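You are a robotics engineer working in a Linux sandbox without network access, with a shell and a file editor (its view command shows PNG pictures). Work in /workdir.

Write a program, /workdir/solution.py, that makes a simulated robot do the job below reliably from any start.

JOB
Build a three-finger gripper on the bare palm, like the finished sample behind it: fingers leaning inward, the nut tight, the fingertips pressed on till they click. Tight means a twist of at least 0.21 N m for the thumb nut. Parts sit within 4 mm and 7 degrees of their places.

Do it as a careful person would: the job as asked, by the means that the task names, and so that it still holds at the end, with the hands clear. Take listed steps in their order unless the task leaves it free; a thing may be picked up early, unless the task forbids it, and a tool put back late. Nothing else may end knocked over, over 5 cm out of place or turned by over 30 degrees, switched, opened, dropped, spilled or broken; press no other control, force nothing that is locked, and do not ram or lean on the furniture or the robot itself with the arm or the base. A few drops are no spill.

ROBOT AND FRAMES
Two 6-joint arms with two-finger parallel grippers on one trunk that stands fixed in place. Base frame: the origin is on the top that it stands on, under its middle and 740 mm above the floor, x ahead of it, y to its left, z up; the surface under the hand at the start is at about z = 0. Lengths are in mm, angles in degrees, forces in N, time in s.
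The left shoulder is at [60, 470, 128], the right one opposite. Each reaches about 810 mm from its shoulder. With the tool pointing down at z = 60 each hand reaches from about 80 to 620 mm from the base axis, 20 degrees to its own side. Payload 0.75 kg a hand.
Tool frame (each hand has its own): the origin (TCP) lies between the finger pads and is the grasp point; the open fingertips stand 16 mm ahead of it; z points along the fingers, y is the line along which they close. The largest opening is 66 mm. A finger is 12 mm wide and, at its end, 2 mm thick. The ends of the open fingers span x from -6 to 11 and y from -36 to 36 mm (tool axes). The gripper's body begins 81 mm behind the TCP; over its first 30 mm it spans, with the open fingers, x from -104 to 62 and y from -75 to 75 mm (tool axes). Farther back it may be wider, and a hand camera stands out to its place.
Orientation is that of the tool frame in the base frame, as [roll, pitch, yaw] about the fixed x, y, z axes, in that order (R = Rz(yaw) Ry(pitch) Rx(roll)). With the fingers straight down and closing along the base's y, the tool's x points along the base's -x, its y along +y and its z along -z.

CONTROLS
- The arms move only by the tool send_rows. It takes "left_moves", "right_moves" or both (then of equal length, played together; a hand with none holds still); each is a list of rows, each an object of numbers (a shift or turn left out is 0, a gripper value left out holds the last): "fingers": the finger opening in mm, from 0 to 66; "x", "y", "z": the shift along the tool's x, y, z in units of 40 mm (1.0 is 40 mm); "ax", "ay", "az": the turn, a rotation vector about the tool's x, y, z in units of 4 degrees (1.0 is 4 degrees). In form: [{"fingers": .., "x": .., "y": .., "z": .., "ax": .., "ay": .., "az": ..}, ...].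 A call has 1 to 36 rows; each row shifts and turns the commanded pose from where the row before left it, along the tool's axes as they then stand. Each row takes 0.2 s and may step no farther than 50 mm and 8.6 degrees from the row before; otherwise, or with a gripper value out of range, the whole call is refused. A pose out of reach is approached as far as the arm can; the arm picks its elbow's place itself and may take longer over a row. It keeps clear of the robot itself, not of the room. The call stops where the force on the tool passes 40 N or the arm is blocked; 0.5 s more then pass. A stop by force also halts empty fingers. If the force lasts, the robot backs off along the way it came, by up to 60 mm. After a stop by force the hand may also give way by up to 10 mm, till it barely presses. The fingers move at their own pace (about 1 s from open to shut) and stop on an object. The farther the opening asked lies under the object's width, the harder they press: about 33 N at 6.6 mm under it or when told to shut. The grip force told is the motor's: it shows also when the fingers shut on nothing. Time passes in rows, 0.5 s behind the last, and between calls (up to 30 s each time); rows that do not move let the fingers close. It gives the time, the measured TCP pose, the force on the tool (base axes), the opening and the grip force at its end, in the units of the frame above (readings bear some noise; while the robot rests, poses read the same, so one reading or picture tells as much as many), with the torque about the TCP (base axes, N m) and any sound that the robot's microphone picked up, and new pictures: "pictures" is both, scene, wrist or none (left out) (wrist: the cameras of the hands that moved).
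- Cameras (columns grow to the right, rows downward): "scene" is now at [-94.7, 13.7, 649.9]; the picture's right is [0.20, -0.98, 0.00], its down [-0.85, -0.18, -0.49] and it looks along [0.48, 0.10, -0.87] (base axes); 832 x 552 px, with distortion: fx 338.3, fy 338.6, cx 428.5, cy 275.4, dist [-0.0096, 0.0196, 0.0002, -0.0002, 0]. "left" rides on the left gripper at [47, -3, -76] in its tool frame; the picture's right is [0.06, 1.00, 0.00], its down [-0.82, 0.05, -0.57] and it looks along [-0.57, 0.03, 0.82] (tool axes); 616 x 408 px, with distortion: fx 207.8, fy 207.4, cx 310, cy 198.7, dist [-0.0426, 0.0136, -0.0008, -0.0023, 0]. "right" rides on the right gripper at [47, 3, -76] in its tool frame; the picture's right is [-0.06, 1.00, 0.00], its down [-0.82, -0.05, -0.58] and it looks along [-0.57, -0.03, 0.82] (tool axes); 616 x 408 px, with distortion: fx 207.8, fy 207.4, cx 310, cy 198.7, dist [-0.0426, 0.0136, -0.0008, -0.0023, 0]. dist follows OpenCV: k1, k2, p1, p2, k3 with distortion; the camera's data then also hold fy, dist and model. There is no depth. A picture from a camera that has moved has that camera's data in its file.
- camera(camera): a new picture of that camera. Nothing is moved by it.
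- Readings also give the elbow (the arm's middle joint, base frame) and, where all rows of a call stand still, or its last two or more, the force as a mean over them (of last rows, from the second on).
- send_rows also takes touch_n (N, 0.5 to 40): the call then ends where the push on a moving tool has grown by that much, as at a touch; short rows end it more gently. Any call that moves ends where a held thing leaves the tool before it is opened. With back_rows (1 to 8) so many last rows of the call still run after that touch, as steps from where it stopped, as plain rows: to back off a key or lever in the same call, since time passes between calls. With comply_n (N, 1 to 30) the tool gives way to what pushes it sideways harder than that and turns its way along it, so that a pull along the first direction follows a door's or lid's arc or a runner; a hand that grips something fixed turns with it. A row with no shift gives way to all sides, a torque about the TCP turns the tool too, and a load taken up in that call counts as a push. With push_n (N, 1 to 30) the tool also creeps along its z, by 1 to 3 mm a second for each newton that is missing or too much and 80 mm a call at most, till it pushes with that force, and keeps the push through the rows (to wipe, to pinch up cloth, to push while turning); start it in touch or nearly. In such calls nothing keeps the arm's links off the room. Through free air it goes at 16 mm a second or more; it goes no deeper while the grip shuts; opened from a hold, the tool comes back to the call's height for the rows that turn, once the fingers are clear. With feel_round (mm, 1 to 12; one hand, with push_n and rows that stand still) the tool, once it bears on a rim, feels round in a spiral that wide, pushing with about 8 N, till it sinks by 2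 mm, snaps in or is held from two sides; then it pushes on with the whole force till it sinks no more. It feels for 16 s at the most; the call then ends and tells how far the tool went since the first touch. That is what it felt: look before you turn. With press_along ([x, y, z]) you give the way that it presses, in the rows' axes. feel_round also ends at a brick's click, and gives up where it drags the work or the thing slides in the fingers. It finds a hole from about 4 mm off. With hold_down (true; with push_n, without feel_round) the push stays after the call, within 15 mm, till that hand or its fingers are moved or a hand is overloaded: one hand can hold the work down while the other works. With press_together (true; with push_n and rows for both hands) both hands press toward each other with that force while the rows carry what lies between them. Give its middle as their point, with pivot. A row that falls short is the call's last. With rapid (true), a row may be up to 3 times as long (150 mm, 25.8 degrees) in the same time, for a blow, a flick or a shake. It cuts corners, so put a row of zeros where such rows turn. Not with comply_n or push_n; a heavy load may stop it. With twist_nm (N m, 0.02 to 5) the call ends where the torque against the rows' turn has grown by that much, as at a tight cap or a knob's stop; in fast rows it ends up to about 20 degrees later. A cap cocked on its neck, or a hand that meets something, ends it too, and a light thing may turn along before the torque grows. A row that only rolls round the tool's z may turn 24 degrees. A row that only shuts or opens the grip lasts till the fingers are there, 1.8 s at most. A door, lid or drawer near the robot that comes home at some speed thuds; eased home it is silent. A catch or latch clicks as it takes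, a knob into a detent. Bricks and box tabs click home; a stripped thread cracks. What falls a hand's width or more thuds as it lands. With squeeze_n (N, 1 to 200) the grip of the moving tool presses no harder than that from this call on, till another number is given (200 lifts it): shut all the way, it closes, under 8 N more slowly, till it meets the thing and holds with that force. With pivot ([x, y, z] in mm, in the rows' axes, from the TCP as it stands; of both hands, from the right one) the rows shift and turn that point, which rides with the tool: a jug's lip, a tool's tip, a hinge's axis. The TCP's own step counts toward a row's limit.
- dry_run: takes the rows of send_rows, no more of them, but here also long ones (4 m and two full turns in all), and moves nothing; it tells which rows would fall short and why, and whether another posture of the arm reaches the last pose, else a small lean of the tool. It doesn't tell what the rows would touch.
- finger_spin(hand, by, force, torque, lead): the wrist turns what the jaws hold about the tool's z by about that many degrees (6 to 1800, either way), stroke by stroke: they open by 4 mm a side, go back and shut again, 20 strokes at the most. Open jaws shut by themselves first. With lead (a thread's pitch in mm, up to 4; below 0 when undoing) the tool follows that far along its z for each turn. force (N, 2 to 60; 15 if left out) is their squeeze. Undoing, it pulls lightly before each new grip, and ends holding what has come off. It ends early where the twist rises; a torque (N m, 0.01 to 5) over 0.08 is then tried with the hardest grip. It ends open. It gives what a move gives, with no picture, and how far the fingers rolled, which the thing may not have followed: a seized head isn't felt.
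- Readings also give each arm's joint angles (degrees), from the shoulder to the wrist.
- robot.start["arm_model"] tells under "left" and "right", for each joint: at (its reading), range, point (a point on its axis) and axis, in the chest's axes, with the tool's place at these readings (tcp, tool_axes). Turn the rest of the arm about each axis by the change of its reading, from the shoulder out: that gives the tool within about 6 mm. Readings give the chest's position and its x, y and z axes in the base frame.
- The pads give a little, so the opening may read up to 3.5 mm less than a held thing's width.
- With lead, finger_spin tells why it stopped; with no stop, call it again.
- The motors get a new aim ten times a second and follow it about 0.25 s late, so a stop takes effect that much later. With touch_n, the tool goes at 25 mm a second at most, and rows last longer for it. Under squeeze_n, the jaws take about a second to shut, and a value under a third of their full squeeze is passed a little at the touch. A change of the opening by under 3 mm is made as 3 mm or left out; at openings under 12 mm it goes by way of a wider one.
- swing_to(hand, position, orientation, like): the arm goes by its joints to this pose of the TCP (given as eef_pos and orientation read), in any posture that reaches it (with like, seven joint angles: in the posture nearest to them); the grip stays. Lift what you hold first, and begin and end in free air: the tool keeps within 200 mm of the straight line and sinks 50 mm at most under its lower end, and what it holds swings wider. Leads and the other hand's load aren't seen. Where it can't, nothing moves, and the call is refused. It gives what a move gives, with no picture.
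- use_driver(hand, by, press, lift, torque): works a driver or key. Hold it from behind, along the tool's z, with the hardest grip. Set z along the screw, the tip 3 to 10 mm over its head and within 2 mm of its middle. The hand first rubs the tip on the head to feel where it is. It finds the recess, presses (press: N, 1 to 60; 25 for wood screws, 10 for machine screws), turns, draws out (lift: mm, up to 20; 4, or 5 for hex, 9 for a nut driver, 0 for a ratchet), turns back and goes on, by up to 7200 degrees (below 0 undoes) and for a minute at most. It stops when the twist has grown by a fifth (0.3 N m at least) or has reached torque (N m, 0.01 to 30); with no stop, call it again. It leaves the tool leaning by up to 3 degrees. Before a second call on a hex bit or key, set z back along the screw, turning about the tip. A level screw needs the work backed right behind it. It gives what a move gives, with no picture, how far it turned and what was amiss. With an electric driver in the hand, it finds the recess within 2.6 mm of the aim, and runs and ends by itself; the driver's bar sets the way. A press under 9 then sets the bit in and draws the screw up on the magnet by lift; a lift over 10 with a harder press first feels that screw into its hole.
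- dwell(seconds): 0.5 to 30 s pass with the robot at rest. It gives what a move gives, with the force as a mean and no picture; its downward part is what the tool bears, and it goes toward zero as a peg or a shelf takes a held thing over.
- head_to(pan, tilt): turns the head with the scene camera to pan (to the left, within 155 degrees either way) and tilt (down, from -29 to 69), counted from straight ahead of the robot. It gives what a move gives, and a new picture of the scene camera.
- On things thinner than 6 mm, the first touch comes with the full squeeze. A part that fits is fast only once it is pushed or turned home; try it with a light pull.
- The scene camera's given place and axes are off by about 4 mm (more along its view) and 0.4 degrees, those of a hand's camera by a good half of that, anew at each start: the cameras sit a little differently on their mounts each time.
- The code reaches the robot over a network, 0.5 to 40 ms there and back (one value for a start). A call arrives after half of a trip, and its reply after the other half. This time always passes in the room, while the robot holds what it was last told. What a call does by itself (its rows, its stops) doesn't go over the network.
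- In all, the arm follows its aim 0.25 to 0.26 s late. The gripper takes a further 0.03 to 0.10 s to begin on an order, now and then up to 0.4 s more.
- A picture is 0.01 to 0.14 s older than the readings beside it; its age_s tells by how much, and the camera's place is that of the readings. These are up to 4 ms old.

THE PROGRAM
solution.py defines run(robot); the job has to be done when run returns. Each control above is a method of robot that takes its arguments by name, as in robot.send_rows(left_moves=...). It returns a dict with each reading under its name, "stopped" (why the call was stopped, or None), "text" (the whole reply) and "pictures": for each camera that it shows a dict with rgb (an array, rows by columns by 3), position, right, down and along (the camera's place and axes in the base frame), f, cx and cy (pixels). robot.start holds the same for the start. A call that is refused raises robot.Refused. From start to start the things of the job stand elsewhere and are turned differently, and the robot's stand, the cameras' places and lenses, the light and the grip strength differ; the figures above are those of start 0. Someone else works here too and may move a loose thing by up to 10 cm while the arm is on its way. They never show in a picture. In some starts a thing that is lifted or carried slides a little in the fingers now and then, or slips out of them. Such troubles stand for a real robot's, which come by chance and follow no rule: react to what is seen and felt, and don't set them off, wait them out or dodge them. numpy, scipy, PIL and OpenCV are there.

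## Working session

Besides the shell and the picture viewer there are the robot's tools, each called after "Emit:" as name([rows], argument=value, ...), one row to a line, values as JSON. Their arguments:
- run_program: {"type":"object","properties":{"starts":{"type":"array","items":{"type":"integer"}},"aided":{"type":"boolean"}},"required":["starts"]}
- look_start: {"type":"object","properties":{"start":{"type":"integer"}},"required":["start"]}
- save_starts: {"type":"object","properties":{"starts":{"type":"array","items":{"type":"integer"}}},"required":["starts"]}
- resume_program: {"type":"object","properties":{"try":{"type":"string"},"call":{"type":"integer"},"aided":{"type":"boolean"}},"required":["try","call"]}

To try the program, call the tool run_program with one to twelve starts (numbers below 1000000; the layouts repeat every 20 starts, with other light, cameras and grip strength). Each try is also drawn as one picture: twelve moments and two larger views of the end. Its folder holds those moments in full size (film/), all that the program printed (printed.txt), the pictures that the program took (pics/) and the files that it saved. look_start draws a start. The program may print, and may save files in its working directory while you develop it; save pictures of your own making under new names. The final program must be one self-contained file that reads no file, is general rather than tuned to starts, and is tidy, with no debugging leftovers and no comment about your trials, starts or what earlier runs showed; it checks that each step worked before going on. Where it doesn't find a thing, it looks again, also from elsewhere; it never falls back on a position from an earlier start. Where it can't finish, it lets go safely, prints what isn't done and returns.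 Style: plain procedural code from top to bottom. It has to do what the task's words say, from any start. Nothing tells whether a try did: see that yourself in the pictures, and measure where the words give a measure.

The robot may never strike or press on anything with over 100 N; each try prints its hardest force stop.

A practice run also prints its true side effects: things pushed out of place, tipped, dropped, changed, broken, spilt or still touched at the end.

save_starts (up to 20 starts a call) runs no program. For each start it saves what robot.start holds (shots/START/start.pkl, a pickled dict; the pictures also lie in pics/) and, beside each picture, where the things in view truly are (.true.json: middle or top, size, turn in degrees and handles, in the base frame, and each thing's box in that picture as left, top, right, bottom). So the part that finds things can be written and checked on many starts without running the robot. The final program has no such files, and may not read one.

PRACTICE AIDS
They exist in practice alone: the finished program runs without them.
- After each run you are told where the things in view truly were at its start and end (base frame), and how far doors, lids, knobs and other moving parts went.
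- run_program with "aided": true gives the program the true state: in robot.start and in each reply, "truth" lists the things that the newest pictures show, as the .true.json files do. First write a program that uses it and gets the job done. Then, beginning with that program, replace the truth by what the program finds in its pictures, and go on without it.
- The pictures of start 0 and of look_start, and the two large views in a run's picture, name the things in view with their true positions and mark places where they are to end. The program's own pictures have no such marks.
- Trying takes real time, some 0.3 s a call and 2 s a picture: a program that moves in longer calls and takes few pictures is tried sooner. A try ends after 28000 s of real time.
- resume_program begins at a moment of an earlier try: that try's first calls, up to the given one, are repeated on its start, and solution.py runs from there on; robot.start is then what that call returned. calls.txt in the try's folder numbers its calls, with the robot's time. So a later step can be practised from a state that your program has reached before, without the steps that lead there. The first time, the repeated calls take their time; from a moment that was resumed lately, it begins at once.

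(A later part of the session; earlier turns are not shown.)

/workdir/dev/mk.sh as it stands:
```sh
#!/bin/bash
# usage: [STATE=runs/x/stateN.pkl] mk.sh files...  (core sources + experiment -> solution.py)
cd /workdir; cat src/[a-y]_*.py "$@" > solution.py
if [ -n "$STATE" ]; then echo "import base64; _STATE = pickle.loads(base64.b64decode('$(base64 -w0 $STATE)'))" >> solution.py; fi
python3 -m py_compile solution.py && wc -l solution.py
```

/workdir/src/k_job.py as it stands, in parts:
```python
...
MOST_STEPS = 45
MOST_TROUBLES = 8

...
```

```bash
cd /workdir && cat src/f_paths.py src/g_look.py src/e_search.py
```

```text
# ---------------------------------------------------------------- keeping clear

def jaws_at(tool, opening):
    return [(jaw, tool @ shift(y=side * opening / 2)) for side, jaw in JAWS.items()]


def cloud_of(bodies):
    return np.vstack([place(pose, shape.skin) for shape, pose in bodies])


def gap(bodies, cloud):
    """The least distance from these bodies to the points, as far as it is under 40 mm."""
    least = 40.0
    for shape, pose in bodies:
        near = place(inv(pose), cloud[norm(cloud - place(pose, shape.middle), axis=1) < shape.radius + least])
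        for faces in shape.planes if len(near) else ():
            least = min(least, (near @ faces[:, :3].T + faces[:, 3]).max(1).min())
    return least


def lowest(bodies):
    return min(place(pose, shape.corners)[:, 2].min() for shape, pose in bodies)


def clearance(arm, q, opening, cloud, load=()):
    """How near the arm comes to the table or the points. The load is bodies in the tool's frame."""
    elbow, wrist, tool = links(arm, q)
    bodies = [(HAND, tool)] + jaws_at(tool, opening) + moved(load, tool)
    forearm = wrist - elbow
    high = cloud[cloud[:, 2] > min(elbow[2], wrist[2]) - 90]
    along = np.clip((high - elbow) @ forearm / (forearm @ forearm), 0, 1)
    beside = norm(high - elbow - along[:, None] * forearm, axis=1).min(initial=100) - 42
    return min(gap(bodies, cloud), lowest(bodies), beside)


def held_parts(cell):
    return [arm.held for arm in cell.arms.values() if arm.held]


def all_but(cell, things):
    """The bodies on the table besides these."""
    return bodies_of(without(cell.things, things + held_parts(cell)))


def raised(arm, q, height):
    """Joint angles that hold the tool that much higher: straight above if the arm reaches there."""
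    tool = shift(z=height) @ links(arm, q)[2]
    if room_in_joints(arm, tool) > 5:
        return joints(arm, tool)
    return q + [0, -height / 8, 0, 0, np.clip(height / 8, 0, max(0, arm.high[4] - 6 - q[4])) * (abs(q[3]) < 30), 0]


def travel(cell, arm, goal, unseen=()):
    """Takes the tool to the goal by the lowest way that is clear of the known things and of the unseen bodies."""
    other = cell.arms["left" if arm.side == "right" else "right"]
    cloud = cloud_of(all_but(cell, []) + [*unseen, (HAND, tool_pose(other))] + jaws_at(tool_pose(other), other.opening))
    load = [(arm.held.shape, arm.grip)] if arm.held else []
    start, end = arm.q + arm.bias, joints(arm, goal)
    room_at_start, room_at_end = (clearance(arm, q, arm.opening, cloud, load) - 3 for q in (start, end))

    def margin(way):
        """By how much the way falls short of the room that it should have; infinitely where it nearly touches."""
        least = 0.0
        for a, b in zip([start] + way, way):
            for t in np.linspace(0, 1, int(norm((b - a) * [8, 9, 6, 4, 4, 2]) / 18) + 2):
                q = a + t * (b - a)
                room = clearance(arm, q, arm.opening, cloud, load)
                if room < min(room_at_start + norm(q - start) / 2, room_at_end + norm(q - end) / 2, 6):
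                    return -np.inf
                least = min(least, room - min(room_at_start + 1.5 * norm(q - start), room_at_end + 1.5 * norm(q - end), 25))
        return least

    drawn_in = [np.r_[q[0], -5, 95, 0, 85, q[5]] for q in (start, end)]
    ways = [[end]] + [[raised(arm, start, up), raised(arm, end, down), end]
                      for up, down in ((30, 30), (70, 30), (30, 70), (70, 70), (130, 70), (70, 130), (130, 130), (200, 200))]
    ways += [[raised(arm, start, up), *drawn_in, raised(arm, end, up), end] for up in (40, 120)]
    margins = []
    for way in ways:
        margins.append(margin(way))
        if margins[-1] > -2:
            break
    if max(margins) == -np.inf:
        raise Trouble(f"the {arm.side} arm has no clear way")
    move_joints(arm, ways[int(np.argmax(margins))])


def park(cell, arm):
    """Takes the arm out of the scene camera's view of the table and out of the other arm's way."""
    goal = shift(300, arm.shoulder[1], 280) @ DOWN
    if norm(miss_of(arm, goal, np.zeros(3))) > 40:
        travel(cell, arm, goal)


def clear_for(cell, arm):
    for other in without(cell.arms.values(), [arm]):
        park(cell, other)


# ---------------------------------------------------------------- looking

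def scene_view(cell, pan=0, tilt=64):
    picture = cell.robot.head_to(pan=pan, tilt=tilt)["pictures"]["scene"]
    hands = [body for arm in cell.arms.values() for body in [(HAND, tool_pose(arm))] + jaws_at(tool_pose(arm), arm.opening)]
    return make_view(picture, cell.scene_error @ camera_pose(picture), hands)


def wrist_view(arm, close=True):
    """A view from the hand's camera. Close by, in the hand's shadow, white looks like any grey."""
    picture = play(arm, [{}], pictures="wrist")["pictures"][arm.side]
    view = make_view(picture, tool_pose(arm) @ arm.mount, jaws_at(tool_pose(arm), arm.opening))
    if close:
        view.colours["white"] = view.colours["grey"]
    return view


def of_kind(cell, kind):
    return [thing for thing in cell.things if thing.kind == kind]


def with_load(cell, thing):
    """The thing and all that it carries."""
    return [thing] + [part for other in cell.things if other.on is thing for part in with_load(cell, other)]


def mounted(cell, kind):
    return [thing for thing in with_load(cell, cell.palm) if thing.kind == kind]


def loose(cell, kind):
    return without(of_kind(cell, kind), mounted(cell, kind))


def missing(cell, kind):
    return WANTED[kind] - len(of_kind(cell, kind))


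def forget(cell, thing):
    cell.things = without(cell.things, with_load(cell, thing))


def shift_all(cell, thing, change):
    for part in with_load(cell, thing):
        part.pose = change @ part.pose


def track(cell, view, thing, doubt, reach, yaws=(0,)):
    """Fits a thing and its load near where they were last seen. The reach is in mm."""
    group = with_load(cell, thing)
    pivot = shift(*middle_of(thing))
    guesses = [moved(bodies_of(group), pivot @ turn("z", yaw) @ inv(pivot)) for yaw in yaws]
    pixels = int(min(64, 2 + span(view, pivot, reach)))
    fit = best_fit(view, guesses, all_but(cell, group), doubt, pixels, keep=2)
    fit.change = fit.pose @ inv(thing.pose)
    return fit


def find_missing(cell, view):
    for kind in WANTED:
        for holder in of_kind(cell, "holder") if kind == "finger" and missing(cell, kind) else ():
            cell.things = without(cell.things, with_load(cell, holder)[1:])
            cell.things += fingers_in(view, holder, cell.things)[:missing(cell, kind)]
        if missing(cell, kind):
            refuted = [make_thing(kind, pose) for pose in cell.refuted[kind]
                       if sum(norm((pose - other)[:2, 3]) < 15 for other in cell.refuted[kind]) > 1]
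            found = search(view, kind, cell.things + refuted, missing(cell, kind))
            cell.things += found + [make_thing("sample", stand.pose, stand) for stand in found if kind == "stand"]


def survey(cell):
    """Finds from the scene camera what has moved or is not yet known."""
    for arm in cell.arms.values():
        park(cell, arm)
    for pan, tilt in ((0, 64), (35, 60), (-35, 60)):
        view = scene_view(cell, pan, tilt)
        if pan == 0:
            review(cell, view)
        find_missing(cell, view)
        if not any(missing(cell, kind) for kind in WANTED):
            break
    if not of_kind(cell, "palm"):
        raise Trouble("the palm is not in sight")
    cell.palm = of_kind(cell, "palm")[0]


def review(cell, view):
    """Follows the palm, and forgets the loose things that no longer show where they were."""
    for palm in of_kind(cell, "palm"):
        fit = track(cell, view, palm, (80, 80, 0.2, 0.1, 0.1, 12), 120, range(-50, 51, 10))
        if fit.share > 0.4 and (norm((fit.pose - palm.pose)[:2, 3]) > 6 or abs(to_step(fit.change)[5]) > 6):
            shift_all(cell, palm, fit.change)
    for thing in without(cell.things, held_parts(cell)):
        if thing.on is None and thing.kind in WANTED and thing.kind not in ("palm", "stand"):
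            fit = track(cell, view, thing, (5, 5, 0.5, 0.3, 0.3, 3), 12)
            if fit.cover < 0.75 * FILL[thing.kind] or fit.share < 0.35 or not on_table(thing):
                forget(cell, thing)


def look_around(cell):
    """Looks with the hands' cameras for parts that are hidden from the scene camera."""
    for arm in cell.arms.values():
        for x, share in ((300, 0.2), (420, 0.45), (140, 0.4), (300, 0.8)):
            if not arm.held and any(missing(cell, kind) for kind in ORDER):
                spot = np.array([x, share * arm.shoulder[1], 270])
                travel(cell, arm, shift(*spot) @ turn("z", heading(spot - arm.shoulder)) @ turn("y", -15) @ DOWN)
                find_missing(cell, wrist_view(arm, close=False))
        park(cell, arm)


# ---------------------------------------------------------------- calibration

def calibrate_mount(arm, view):
    """How the camera sits on the hand, from where the jaws show; and the share of their edges that agrees."""
    nominal = view.pose @ inv(arm.mount) @ arm.nominal_mount
    jaws = [(Record(**{**vars(jaw), "planes": []}), pose) for jaw, pose in view.hand]
    bare = Record(**{**vars(view), "hand": [], "pose": nominal, "back": inv(nominal)})
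    fits = [fit_edges(bare, jaws, [], nominal, (2, 2, 2, 0.25, 0.25, 0.25), np.r_[start, 0, 0, 0], (7, 5, 3, 2, 1.5, 1.5))
            for start in itertools.product((0, -3, 3), (0, -3, 3), (-2, 2))]
    fit = max(fits, key=lambda fit: fit.share)
    return to_step(inv(nominal) @ inv(fit.change) @ nominal), fit.share


def viewpoint(cell, arm, outward, sideways, roll, unseen=()):
    """A pose from which the hand's camera sees the whole palm, leaning and rolled about as asked, or None."""
    top = place(cell.palm.pose, (0, 0, PALM_TOP))
    cloud = cloud_of([*all_but(cell, []), *unseen])
    for lean in range(outward, 61, 8):
        for distance in (105, 140, 180, 220):
            pose = (shift(*top) @ turn("z", heading(top - arm.shoulder)) @ turn("y", -lean) @ turn("x", sideways)
                    @ turn("z", roll) @ DOWN @ shift(-25, 0, -distance))
            if room_in_joints(arm, pose) > 12 and clearance(arm, joints(arm, pose), 66, cloud) > 35:
                return pose
    return None


def solve_biases(cell, sights, seen_from_scene):
    """Sets the joints' offsets and the palm's pose that agree best with all its sights. Returns the worst misfit."""
    def misfits(values):
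        palm = seen_from_scene @ shift(*values[12:14]) @ turn("z", values[14])
        biases = dict(zip(cell.arms, (values[:6], values[6:12])))
        each = [to_step(inv(palm) @ links(arm, q + biases[arm.side])[2] @ arm.mount @ seen) for arm, q, seen in sights]
        return np.r_[(np.array(each) / [0.7, 0.7, 0.7, 0.25, 0.25, 0.25]).ravel(), values[:12] / 2.5, values[12:] / [7, 7, 3]]

    solution = least_squares(misfits, np.zeros(15))
    for arm, bias in zip(cell.arms.values(), (solution.x[:6], solution.x[6:12])):
        arm.bias = bias
    cell.palm.pose = seen_from_scene @ shift(*solution.x[12:14]) @ turn("z", solution.x[14])
    return abs(solution.fun[:-15]).max()


def calibrate(cell):
    """The joints' readings are some degrees off. Each hand looks at the palm from several sides to learn by how much."""
    seen_from_scene, sights = levelled(cell.palm.pose), []
    for arm in cell.arms.values():
        mounts = []
        set_jaws(arm, 66)
        for outward, sideways, roll in ((10, 0, 0), (-10, 0, -90), (40, 20, 0), (40, -20, 30), (0, 0, 110)):
            goal = viewpoint(cell, arm, outward, sideways, roll)
            if goal is None:
                continue
            travel(cell, arm, goal)
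            view = wrist_view(arm)
            mounts.append(calibrate_mount(arm, view))
            best = max(share for _, share in mounts)
            arm.mount = arm.nominal_mount @ from_step(np.median([step for step, share in mounts if share > best - 0.08], axis=0))
            fit = track(cell, view, cell.palm, (20, 20, 20, 4, 4, 6), 50, (-5, 0, 5))
            if fit.share < 0.55:
                raise Trouble("the palm is not where it was seen")
            sights.append((arm, arm.q, view.back @ fit.pose))
            if solve_biases(cell, sights, seen_from_scene) > 7:
                raise Trouble("the sights of the palm disagree")
        park(cell, arm)
    error = shift(*(cell.palm.pose - seen_from_scene)[:3, 3])
    cell.scene_error = error @ cell.scene_error
    for thing in cell.things:
        if thing.kind not in ("palm", "mast", "base"):
            thing.pose = error @ thing.pose
    cell.calibrated = True


# ---------------------------------------------------------------- finding things

ORDER = ("knuckle", "plate", "nut", "finger", "tip")
WANTED = {"stand": 1, "palm": 1, "plate": 1, "knuckle": 3, "nut": 1, "holder": 1, "finger": 3, "tip": 3}
# Half the thickness of each kind's blob, and the share of its outline that its colour fills from afar.
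GIRTH = {"stand": 35, "palm": 62, "plate": 26, "knuckle": 13, "nut": 13, "holder": 24, "finger": 10, "tip": 9}
FILL = {"stand": 0.35, "palm": 0.8, "plate": 0.85, "knuckle": 0.72, "nut": 0.72, "holder": 0.75, "finger": 0.7, "tip": 0.5}
SLOTS = [shift(x, 0, 6) for x in (-55, 0, 55)]


def make_thing(kind, pose, on=None):
    """A thing in the cell: on the table or on the thing that carries it, and fast once screwed or pressed home."""
    return Record(kind=kind, shape=SHAPES[kind], pose=pose, on=on, fast=False)


def bodies_of(things):
    return [(thing.shape, thing.pose) for thing in things]


def without(things, some):
    return [thing for thing in things if not any(thing is other for other in some)]


def middle_of(thing):
    return place(thing.pose, thing.shape.middle)


def on_table(thing):
    return place(thing.pose, thing.shape.corners)[:, 2].min() < 4


def poses_behind(view, pixel, kind, level=0.0):
    """The ways in which a thing of that kind could rest at that level so that its middle shows in the pixel."""
    shape, poses = SHAPES[kind], []
    rests = shape.rests[kind == "finger":]
    if level:
        rests = rests + [turn("z", way) @ turn("y", 22) @ turn("z", -way) @ shape.rests[0] for way in range(0, 360, 60)]
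    for rest in rests:
        spot = at_height(view, pixel, level + place(rest, shape.middle)[2]) - place(rest, shape.middle)
        upright = abs(rest[2, 2]) > 0.99
        yaws = np.arange(0, shape.period or 1, 10 if shape.radius > 60 else 20) if upright else np.arange(0, 360, 20)
        poses += [shift(*spot) @ turn("z", yaw) @ rest for yaw in yaws]
    return poses


def span(view, pose, length):
    """How many pixels a length takes up at the place of that pose."""
    return length * view.focal[0] / max(40, place(view.back, pose[:3, 3])[2])


def seeds(view, kind, things, level):
    """Pixels in the middle of unexplained blobs on the mat that are about as thick as that kind, best first."""
    shape = SHAPES[kind]
    mat = cv2.morphologyEx((view.colours["green"] > 0.5).astype(np.uint8), cv2.MORPH_OPEN, np.ones((9, 9), np.uint8))
    if not mat.any():
        return []
    table = cv2.fillConvexPoly(np.zeros_like(mat), cv2.convexHull(cv2.findNonZero(mat)), 1)
    blobs = (view.colours[shape.colour] > 0.5) * table * (1 - silhouette(view, bodies_of(things) + view.hand, 1))
    blobs = cv2.morphologyEx(blobs, cv2.MORPH_CLOSE, np.ones((3, 3), np.uint8))
    depth = cv2.GaussianBlur(cv2.distanceTransform(blobs, cv2.DIST_L2, 5), (0, 0), 1)
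    _, labels, stats, _ = cv2.connectedComponentsWithStats(blobs)
    ranked = []
    for row, column in np.argwhere((depth > 1.2) & (depth == cv2.dilate(depth, np.ones((7, 7), np.uint8)))):
        pixel = np.array([column, row], float)
        spot = at_height(view, pixel, level + shape.middle[2])
        thickness = depth[row, column] / span(view, shift(*spot), GIRTH[kind])
        if 0.3 < thickness < 1.8 and norm(spot[:2]) < 800:
            expected = silhouette(view, [(shape, shift(*spot[:2], level))]).sum() + 1
            ranked.append((abs(np.log(thickness)) + abs(np.log(stats[labels[row, column], 4] / expected)), pixel))
    return [pixel for oddness, pixel in sorted(ranked, key=lambda pair: pair[0]) if oddness < 4]


def fit_blob(view, pixel, kind, things, level=0.0):
    """The pose of a thing of that kind that best explains the blob at the pixel. Off the table it may lie askew."""
    shape, poses = SHAPES[kind], poses_behind(view, pixel, kind, level)
    reach = min(50, 4 + int(span(view, poses[0], shape.radius / 2)))
    doubt = (15, 15, 8, 8, 8, 12) if level else (15, 15, 0.5, 0.3, 0.3, 12)
    fit = best_fit(view, [[(shape, pose)] for pose in poses], bodies_of(things), doubt, reach, keep=8 if level else 5)
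    fit.belief = min(1, fit.cover / FILL[kind]) - fit.spill + fit.share
    return fit


def search(view, kind, things, count, level=0.0):
    """Up to that many things of a kind that show at that level, besides the things already known."""
    found, tried = [], np.zeros(view.size[::-1], np.uint8)
    for pixel in seeds(view, kind, things, level)[:4 * count + 6]:
        if tried[int(pixel[1]), int(pixel[0])] or sum(belief > 1.65 for belief, _ in found) >= count:
            continue
        known = things + [thing for _, thing in found]
        fit = fit_blob(view, pixel, kind, known, level)
        thing = make_thing(kind, fit.pose)
        apart = gap(bodies_of(known), middle_of(thing)[None]) > 0
        if apart and fit.cover > 0.6 * FILL[kind] and fit.spill < 0.4 and fit.belief > 1.2:
            found.append((fit.belief, thing))
            tried |= silhouette(view, bodies_of([thing]), 1)
    return [thing for _, thing in sorted(found, key=lambda pair: -pair[0])[:count]]


def fingers_in(view, holder, things):
    """The fingers that stand in the holder's slots. A slot is judged by the part of a finger that no other hides."""
    shape, others = SHAPES["finger"], bodies_of(things)
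    rows = [[(shape, holder.pose @ slot @ turn("z", way)) for slot in SLOTS] for way in (0, 180)]
    fit = best_fit(view, rows, others, (2, 2, 1, 0.3, 0.3, 2), 3)
    row = moved(min(rows, key=lambda row: angle_between(row[0][1][:3, 0], fit.pose[:3, 0])), fit.change)
    found = []
    for number, body in enumerate(row):
        own = silhouette(view, [body]) > silhouette(view, row[:number] + row[number + 1:] + view.hand, 1)
        own &= silhouette(view, bodies_of([holder])) == 0 if (own > silhouette(view, bodies_of([holder]))).sum() > 30 else True
        own = own if own.sum() > 15 else silhouette(view, [body]) > 0
        if own.any() and view.colours["orange"][own].mean() > 0.4:
            found.append(make_thing("finger", body[1], holder))
    return found
```

```bash
cd /workdir && sed -i 's/^MOST_TROUBLES = 8/MOST_TROUBLES = 12/' src/k_job.py && dev/mk.sh dev/x_trace.py
```

```text
1870 solution.py
```

Emit:
run_program(starts=[107,120,122,125,126,134])

```text
start 107: the program ran to its end; ended at 880 s after 611 calls; force stops 0; side effects: none; picture: runs/020_start107/film.png
truly, at the start (base frame, mm): gripper palm middle [159.0, 70.0, 48.0], turned -92.0 degrees; clamp plate middle [258.0, -69.0, 11.0], turned 177.0 degrees; knuckle middle [155.0, 206.0, 19.0], turned -42.0 degrees; gripper finger middle [280.0, -178.0, 55.0], turned -73.0 degrees; knuckle middle [86.0, -64.0, 19.0], turned -140.0 degrees; gripper finger middle [296.0, -231.0, 55.0], turned -73.0 degrees; knuckle middle [20.0, 108.0, 19.0], turned -56.0 degrees; gripper finger middle [312.0, -283.0, 55.0], turned -73.0 degrees; thumb nut middle [311.0, 275.0, 8.0], turned -27.0 degrees; rubber fingertip middle [96.0, -172.0, 14.0], turned -90.0 degrees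; rubber fingertip middle [194.0, -201.0, 14.0], turned 102.0 degrees; rubber fingertip middle [175.0, -284.0, 14.0], turned -106.0 degrees; finger holder middle [297.0, -234.0, 12.0], turned -73.0 degrees
truly, at the end (base frame, mm): gripper palm middle [159.0, 78.0, 48.0], turned -106.0 degrees; clamp plate middle [159.0, 78.0, 69.0], turned 161.0 degrees; knuckle middle [131.0, 49.0, 65.0], turned -136.0 degrees; gripper finger middle [203.0, 65.0, 115.0], turned -16.0 degrees; knuckle middle [149.0, 116.0, 65.0], turned 105.0 degrees; gripper finger middle [148.0, 120.0, 115.0], turned 105.0 degrees; knuckle middle [198.0, 67.0, 65.0], turned -16.0 degrees; gripper finger middle [127.0, 46.0, 115.0], turned -136.0 degrees; thumb nut middle [159.0, 78.0, 87.0], turned -113.0 degrees; rubber fingertip middle [134.0, 52.0, 168.0], turned 0.0 degrees; rubber fingertip middle [195.0, 68.0, 168.0], turned 56.0 degrees; rubber fingertip middle [150.0, 112.0, 168.0], turned 27.0 degrees; safety goggles middle [490.0, -540.0, 37.0], turned -77.0 degrees; calculator middle [490.0, 540.0, 10.0], turned -91.0 degrees; finger holder middle [297.0, -234.0, 12.0], turned -73.0 degrees
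Trouble: the left arm has no clear way
The gripper is built.

start 120: the program ran to its end; ended at 837 s after 630 calls; force stops 0; side effects: none; picture: runs/020_start120/film.png
truly, at the start (base frame, mm): gripper palm middle [280.0, -63.0, 48.0], turned -68.0 degrees; clamp plate middle [207.0, 264.0, 11.0], turned 74.0 degrees; knuckle middle [124.0, 85.0, 19.0], turned -113.0 degrees; gripper finger middle [452.0, -229.0, 55.0], turned -67.0 degrees; knuckle middle [424.0, -93.0, 19.0], turned -142.0 degrees; gripper finger middle [474.0, -280.0, 55.0], turned -67.0 degrees; knuckle middle [437.0, 77.0, 19.0], turned -81.0 degrees; gripper finger middle [496.0, -330.0, 55.0], turned -67.0 degrees; thumb nut middle [348.0, 185.0, 8.0], turned -125.0 degrees; rubber fingertip middle [330.0, -201.0, 14.0], turned -76.0 degrees; rubber fingertip middle [319.0, -298.0, 14.0], turned 113.0 degrees; rubber fingertip middle [190.0, -228.0, 14.0], turned -124.0 degrees; finger holder middle [475.0, -283.0, 12.0], turned -67.0 degrees
truly, at the end (base frame, mm): gripper palm middle [279.0, -69.0, 48.0], turned -75.0 degrees; clamp plate middle [278.0, -69.0, 69.0], turned -1.0 degrees; knuckle middle [251.0, -41.0, 65.0], turned 135.0 degrees; gripper finger middle [267.0, -112.0, 115.0], turned -105.0 degrees; knuckle middle [268.0, -108.0, 65.0], turned -105.0 degrees; gripper finger middle [247.0, -38.0, 115.0], turned 133.0 degrees; knuckle middle [318.0, -58.0, 65.0], turned 15.0 degrees; gripper finger middle [322.0, -57.0, 115.0], turned 14.0 degrees; thumb nut middle [279.0, -69.0, 87.0], turned 179.0 degrees; rubber fingertip middle [269.0, -104.0, 168.0], turned -45.0 degrees; rubber fingertip middle [314.0, -59.0, 168.0], turned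 160.0 degrees; rubber fingertip middle [253.0, -44.0, 168.0], turned -124.0 degrees; finger holder middle [473.0, -284.0, 12.0], turned -67.0 degrees; safety goggles middle [640.0, -590.0, 37.0], turned -77.0 degrees; calculator middle [640.0, 490.0, 10.0], turned -91.0 degrees
The gripper is built.

start 122: the program ran to its end; ended at 713 s after 500 calls; force stops 0; side effects: none; picture: runs/020_start122/film.png
truly, at the start (base frame, mm): gripper palm middle [269.0, -64.0, 48.0], turned -94.0 degrees; clamp plate middle [436.0, 101.0, 11.0], turned 141.0 degrees; knuckle middle [429.0, 182.0, 19.0], turned -47.0 degrees; gripper finger middle [489.0, -68.0, 55.0], turned -87.0 degrees; knuckle middle [388.0, 9.0, 19.0], turned -123.0 degrees; gripper finger middle [492.0, -123.0, 55.0], turned -87.0 degrees; knuckle middle [268.0, 321.0, 19.0], turned -96.0 degrees; gripper finger middle [495.0, -178.0, 55.0], turned -87.0 degrees; thumb nut middle [329.0, 127.0, 8.0], turned -44.0 degrees; rubber fingertip middle [134.0, -132.0, 14.0], turned 37.0 degrees; rubber fingertip middle [201.0, -240.0, 14.0], turned 15.0 degrees; rubber fingertip middle [137.0, -274.0, 14.0], turned -90.0 degrees; finger holder middle [492.0, -127.0, 12.0], turned -87.0 degrees
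truly, at the end (base frame, mm): gripper palm middle [268.0, -66.0, 48.0], turned -93.0 degrees; clamp plate middle [267.0, -66.0, 69.0], turned 124.0 degrees; knuckle middle [307.0, -68.0, 65.0], turned -3.0 degrees; gripper finger middle [312.0, -69.0, 115.0], turned -3.0 degrees; knuckle middle [246.0, -100.0, 65.0], turned -123.0 degrees; gripper finger middle [247.0, -26.0, 115.0], turned 117.0 degrees; knuckle middle [249.0, -30.0, 65.0], turned 117.0 degrees; gripper finger middle [243.0, -104.0, 115.0], turned -123.0 degrees; thumb nut middle [268.0, -66.0, 87.0], turned -82.0 degrees; rubber fingertip middle [247.0, -98.0, 168.0], turned 19.0 degrees; rubber fingertip middle [303.0, -68.0, 168.0], turned 25.0 degrees; rubber fingertip middle [251.0, -34.0, 168.0], turned -109.0 degrees; safety goggles middle [640.0, -540.0, 37.0], turned -77.0 degrees
The gripper is built.

start 125: the program ran to its end; ended at 774 s after 527 calls; force stops 0; side effects: none; picture: runs/020_start125/film.png
truly, at the start (base frame, mm): gripper palm middle [349.0, -89.0, 48.0], turned -71.0 degrees; clamp plate middle [391.0, 120.0, 11.0], turned 6.0 degrees; knuckle middle [432.0, 230.0, 19.0], turned -119.0 degrees; gripper finger middle [378.0, -247.0, 55.0], turned -88.0 degrees; knuckle middle [245.0, 48.0, 19.0], turned 120.0 degrees; gripper finger middle [381.0, -302.0, 55.0], turned -88.0 degrees; knuckle middle [496.0, 236.0, 19.0], turned 135.0 degrees; gripper finger middle [383.0, -357.0, 55.0], turned -88.0 degrees; thumb nut middle [465.0, 160.0, 8.0], turned -75.0 degrees; rubber fingertip middle [156.0, -156.0, 14.0], turned -112.0 degrees; rubber fingertip middle [147.0, -215.0, 14.0], turned 132.0 degrees; rubber fingertip middle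 [154.0, -301.0, 14.0], turned -78.0 degrees; finger holder middle [381.0, -305.0, 12.0], turned -88.0 degrees
truly, at the end (base frame, mm): gripper palm middle [348.0, -91.0, 48.0], turned -72.0 degrees; clamp plate middle [348.0, -91.0, 69.0], turned -53.0 degrees; knuckle middle [340.0, -130.0, 65.0], turned -103.0 degrees; gripper finger middle [338.0, -135.0, 115.0], turned -103.0 degrees; knuckle middle [319.0, -64.0, 65.0], turned 138.0 degrees; gripper finger middle [315.0, -61.0, 115.0], turned 138.0 degrees; knuckle middle [387.0, -78.0, 65.0], turned 18.0 degrees; gripper finger middle [391.0, -77.0, 115.0], turned 18.0 degrees; thumb nut middle [348.0, -91.0, 87.0], turned 178.0 degrees; rubber fingertip middle [340.0, -126.0, 168.0], turned -111.0 degrees; rubber fingertip middle [383.0, -79.0, 168.0], turned 16.0 degrees; rubber fingertip middle [322.0, -67.0, 168.0], turned -74.0 degrees; finger holder middle [379.0, -306.0, 12.0], turned -88.0 degrees; safety goggles middle [640.0, -590.0, 37.0], turned -77.0 degrees; calculator middle [640.0, 490.0, 10.0], turned -91.0 degrees
Trouble: the sights of the palm disagree
Trouble: the holder is not where it was seen
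The gripper is built.

start 126: the program ran to its end; ended at 985 s after 704 calls; force stops 0; side effects: none; picture: runs/020_start126/film.png
truly, at the start (base frame, mm): gripper palm middle [166.0, -17.0, 48.0], turned -69.0 degrees; clamp plate middle [-103.0, 290.0, 11.0], turned 152.0 degrees; knuckle middle [38.0, -176.0, 19.0], turned -122.0 degrees; gripper finger middle [318.0, -156.0, 9.0], turned 70.0 degrees; knuckle middle [323.0, -38.0, 19.0], turned -147.0 degrees; gripper finger middle [285.0, -258.0, 55.0], turned -118.0 degrees; knuckle middle [315.0, 277.0, 19.0], turned -138.0 degrees; gripper finger middle [260.0, -307.0, 55.0], turned -118.0 degrees; thumb nut middle [81.0, 227.0, 8.0], turned -161.0 degrees; rubber fingertip middle [31.0, -104.0, 14.0], turned -125.0 degrees; rubber fingertip middle [105.0, -136.0, 14.0], turned 121.0 degrees; rubber fingertip middle [76.0, -255.0, 14.0], turned -35.0 degrees; finger holder middle [284.0, -261.0, 12.0], turned -118.0 degrees
truly, at the end (base frame, mm): gripper palm middle [166.0, -31.0, 48.0], turned -88.0 degrees; clamp plate middle [166.0, -31.0, 69.0], turned -162.0 degrees; knuckle middle [145.0, 4.0, 65.0], turned 122.0 degrees; gripper finger middle [144.0, -70.0, 115.0], turned -119.0 degrees; knuckle middle [146.0, -66.0, 65.0], turned -119.0 degrees; gripper finger middle [211.0, -30.0, 115.0], turned 2.0 degrees; knuckle middle [206.0, -30.0, 65.0], turned 1.0 degrees; gripper finger middle [143.0, 8.0, 115.0], turned 122.0 degrees; thumb nut middle [166.0, -31.0, 87.0], turned 161.0 degrees; rubber fingertip middle [147.0, 0.0, 168.0], turned -34.0 degrees; rubber fingertip middle [203.0, -30.0, 168.0], turned 90.0 degrees; rubber fingertip middle [149.0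, -62.0, 168.0], turned -64.0 degrees; safety goggles middle [490.0, -540.0, 37.0], turned -77.0 degrees; finger holder middle [284.0, -261.0, 12.0], turned -118.0 degrees; calculator middle [490.0, 540.0, 10.0], turned -91.0 degrees
Trouble: the finger lies otherwise than it seemed from afar
Trouble: the finger lies otherwise than it seemed from afar
The gripper is built.

start 134: the program ran to its end; ended at 752 s after 537 calls; force stops 0; side effects: none; picture: runs/020_start134/film.png
truly, at the start (base frame, mm): gripper palm middle [293.0, 17.0, 48.0], turned -66.0 degrees; clamp plate middle [253.0, 284.0, 11.0], turned -88.0 degrees; knuckle middle [1.0, 185.0, 19.0], turned -78.0 degrees; gripper finger middle [320.0, -153.0, 55.0], turned -88.0 degrees; knuckle middle [355.0, 431.0, 19.0], turned -145.0 degrees; gripper finger middle [323.0, -208.0, 55.0], turned -88.0 degrees; knuckle middle [167.0, 34.0, 19.0], turned -100.0 degrees; gripper finger middle [325.0, -263.0, 55.0], turned -88.0 degrees; thumb nut middle [347.0, 226.0, 8.0], turned -86.0 degrees; rubber fingertip middle [201.0, -104.0, 14.0], turned -95.0 degrees; rubber fingertip middle [248.0, -172.0, 14.0], turned -21.0 degrees; rubber fingertip middle [108.0, -151.0, 14.0], turned -152.0 degrees; finger holder middle [323.0, -212.0, 12.0], turned -88.0 degrees
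truly, at the end (base frame, mm): gripper palm middle [291.0, 21.0, 48.0], turned -70.0 degrees; clamp plate middle [291.0, 21.0, 69.0], turned -112.0 degrees; knuckle middle [328.0, 34.0, 65.0], turned 20.0 degrees; gripper finger middle [282.0, -23.0, 115.0], turned -100.0 degrees; knuckle middle [260.0, 47.0, 65.0], turned 140.0 degrees; gripper finger middle [332.0, 36.0, 115.0], turned 21.0 degrees; knuckle middle [283.0, -19.0, 65.0], turned -100.0 degrees; gripper finger middle [256.0, 49.0, 115.0], turned 140.0 degrees; thumb nut middle [291.0, 21.0, 87.0], turned -132.0 degrees; rubber fingertip middle [324.0, 33.0, 168.0], turned -77.0 degrees; rubber fingertip middle [284.0, -15.0, 168.0], turned -46.0 degrees; rubber fingertip middle [262.0, 44.0, 168.0], turned 137.0 degrees; safety goggles middle [590.0, -490.0, 37.0], turned -77.0 degrees; finger holder middle [323.0, -212.0, 12.0], turned -88.0 degrees; calculator middle [590.0, 590.0, 10.0], turned -91.0 degrees
The gripper is built.
```

```bash
cd /workdir && python3 dev/sum.py runs/020_* | cut -c1-420
```

```text
== runs/020_start107
; 27 knuckle l p0  | -0(14N) OK; 52 knuckle l p0  !!53 travel : the left arm has no clear way; 58 knuckle l p0  | 1(17N) OK; 82 knuckle r p15  | OK; 115 plate l p15  | OK
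; 146 nut l p0  | OK h7.39 s s s h4.57 s s s h2.9 s s s h0.97 ~0.16 ~0.23 ~0.34 ~0.27 ~0.19 ~0.16 ~0.33 ~0.28 ~0.21 ~0.14 ~0.33 s s ~0.16 s h1.09 ~0.55 s ~0.35 s h0.79 ~0.43 ~0.40 ~0.30 T h0.97
; 385 finger r p0  | OK; 414 finger r p-15  | OK; 442 finger l p0  | -1(17N) OK; 469 finger r p0  | OK; 498 tip r p15  | snap -0/1.3(13N) OK; 533 tip r p15  | snap OK
; 567 tip r p30  | snap 0/1.0(15N) <right hand out of reach, approached as far as the arm can: row 1 (row > OK [598 inspect]
611 END real 739s clock 879.9
== runs/020_start120
; 29 knuckle r p0  | 10/0.9(16N) 10/0.8(12N) | 10/2.5(14N) OK; 72 knuckle r p0  | | -0(14N) OK; 117 knuckle l p0 RELAY ; 137 knuckle r p0  | OK; 165 plate l p15  | OK
; 197 nut l p15  | OK h7.97 s s s h4.66 s s s h3.25 s s s h1.09 s ~0.14 ~0.19 ~0.19 ~0.23 ~0.27 ~0.28 s h0.14 ~0.25 ~0.17 s ~0.16 s s h0.17 ~0.34 ~0.34 ~0.36 T h0.69
; 428 finger r p0  | OK; 455 finger r p0  | OK; 484 finger r p0  | OK; 513 tip r p0  | snap OK; 539 tip r p0  | snap OK; 568 tip r p0  | 8/2.4(14N) 8/1.9(17N) 7/1.5(17N) 4/1.6(13N) 1(20N) 1(19N) 1(22N) 0(21N) -0/0.9(24N) -4(25N) -4(26N) -4/1.0(26N) -5/0.9(30N) OK [607 press_home] snap [619 inspect]
630 END real 721s clock 836.8
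== runs/020_start122
; 29 knuckle l p0  | OK; 56 knuckle r p15  | -0/1.1(18N) OK; 82 knuckle l p15  | | OK; 127 plate l p15  | OK; 155 nut l p15  | OK h7.67 s s h7.13 s s s h3.97 s s s h1.65 ~0.38 ~0.40 ~0.40 T h0.67
; 320 finger r p0  | -1(13N) OK; 346 finger r p0  | OK; 373 finger r p15  | OK; 404 tip r p0  | 0(13N) -0(16N) snap -3(17N) OK; 434 tip r p0  | snap OK
; 462 tip r p0  | snap OK [489 inspect]
500 END real 584s clock 712.8
== runs/020_start125
 !!14 calibrate : the sights of the palm disagree; 43 knuckle r p0  | 0(17N) OK; 70 knuckle l p30  | OK; 103 knuckle l p0 RELAY ; 121 knuckle r p0  | 0(16N) OK
; 147 plate l p30  | OK; 177 nut l p30  | OK h8.25 s s s h5.61 s s s h2.7 s ~0.40 ~0.45 ~0.44 T h1.24; 324 finger r p0  !!327 pick : the holder is not where it was seen
; 332 finger r p0  | -1/0.9(14N) OK; 358 finger r p0  | OK; 387 finger r p0  | OK; 413 tip r p0  | 4/1.2(14N) snap -0(18N) OK; 441 tip r p0  | snap 1/0.9(14N) OK
; 471 tip r p15  | 10(13N) 9(16N) 10(18N) | snap OK [516 inspect]
527 END real 650s clock 773.6
== runs/020_start126
; 29 knuckle r p0  | -1(18N) OK; 54 knuckle r p0  | 1(12N) OK; 79 knuckle l p0  | OK; 111 plate l p0  | 2(13N) OK; 142 nut l p0  | OK h7.78 s s s h5.52 s s s h2.22 s ~0.16 ~0.19 ~0.28 ~0.22 ~0.22 s ~0.19 ~0.34 ~0.33 s h1.18 ~0.14 s h0.98 ~0.23 s h0.45 ~0.23 s ~0.20 s ~0.17 s h0.97 ~0.15 s s s h0.98 ~0.27 ~0.16 s ~0.33 s h0.71 ~0.25 ~0.24 ~0.23 s ~0.30 ~0.31 ~0.18 s ~0.26 ~0.24 s h1.0 ~0.26 s ~0.27 ~0.25 s h0.93 ~0.35
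; 469 finger r p105 RELAY ; 487 finger r p45  !!490 pick : the finger lies otherwise than it seemed from afar; 495 finger l p-105 RELAY  !!498 pick : the finger lies otherwise than it seemed from afar
; 503 finger r p45  | 18/2.6(12N) 18/1.7(13N) | OK; 544 finger r p0  | OK; 574 finger r p0  | OK; 603 tip r p0  | snap OK; 629 tip r p0  | snap OK; 659 tip r p0  | -2(15N) -2(17N) -2(20N) snap -6(19N) OK [693 inspect]
704 END real 846s clock 985.4
== runs/020_start134
; 29 knuckle r p0  | OK; 54 knuckle l p0  | 1(15N) OK; 80 knuckle l p0  | 0(12N) OK; 109 plate l p0  | OK; 141 nut l p0  | OK h8.11 s s s h6.73 s s s h4.9 s s s h1.94 s s s h0.78 ~0.18 ~0.31 ~0.24 ~0.27 s ~0.43 ~0.37 ~0.32 T h0.56
; 351 finger r p0  | OK; 380 finger r p-15  | OK; 407 finger r p-15  | OK; 432 tip l p15  | 3/2.7(14N) snap OK; 463 tip r p15  | snap OK; 495 tip r p15  | 3/1.0(14N) snap -1(13N) OK [524 inspect]
537 END real 630s clock 751.6
```

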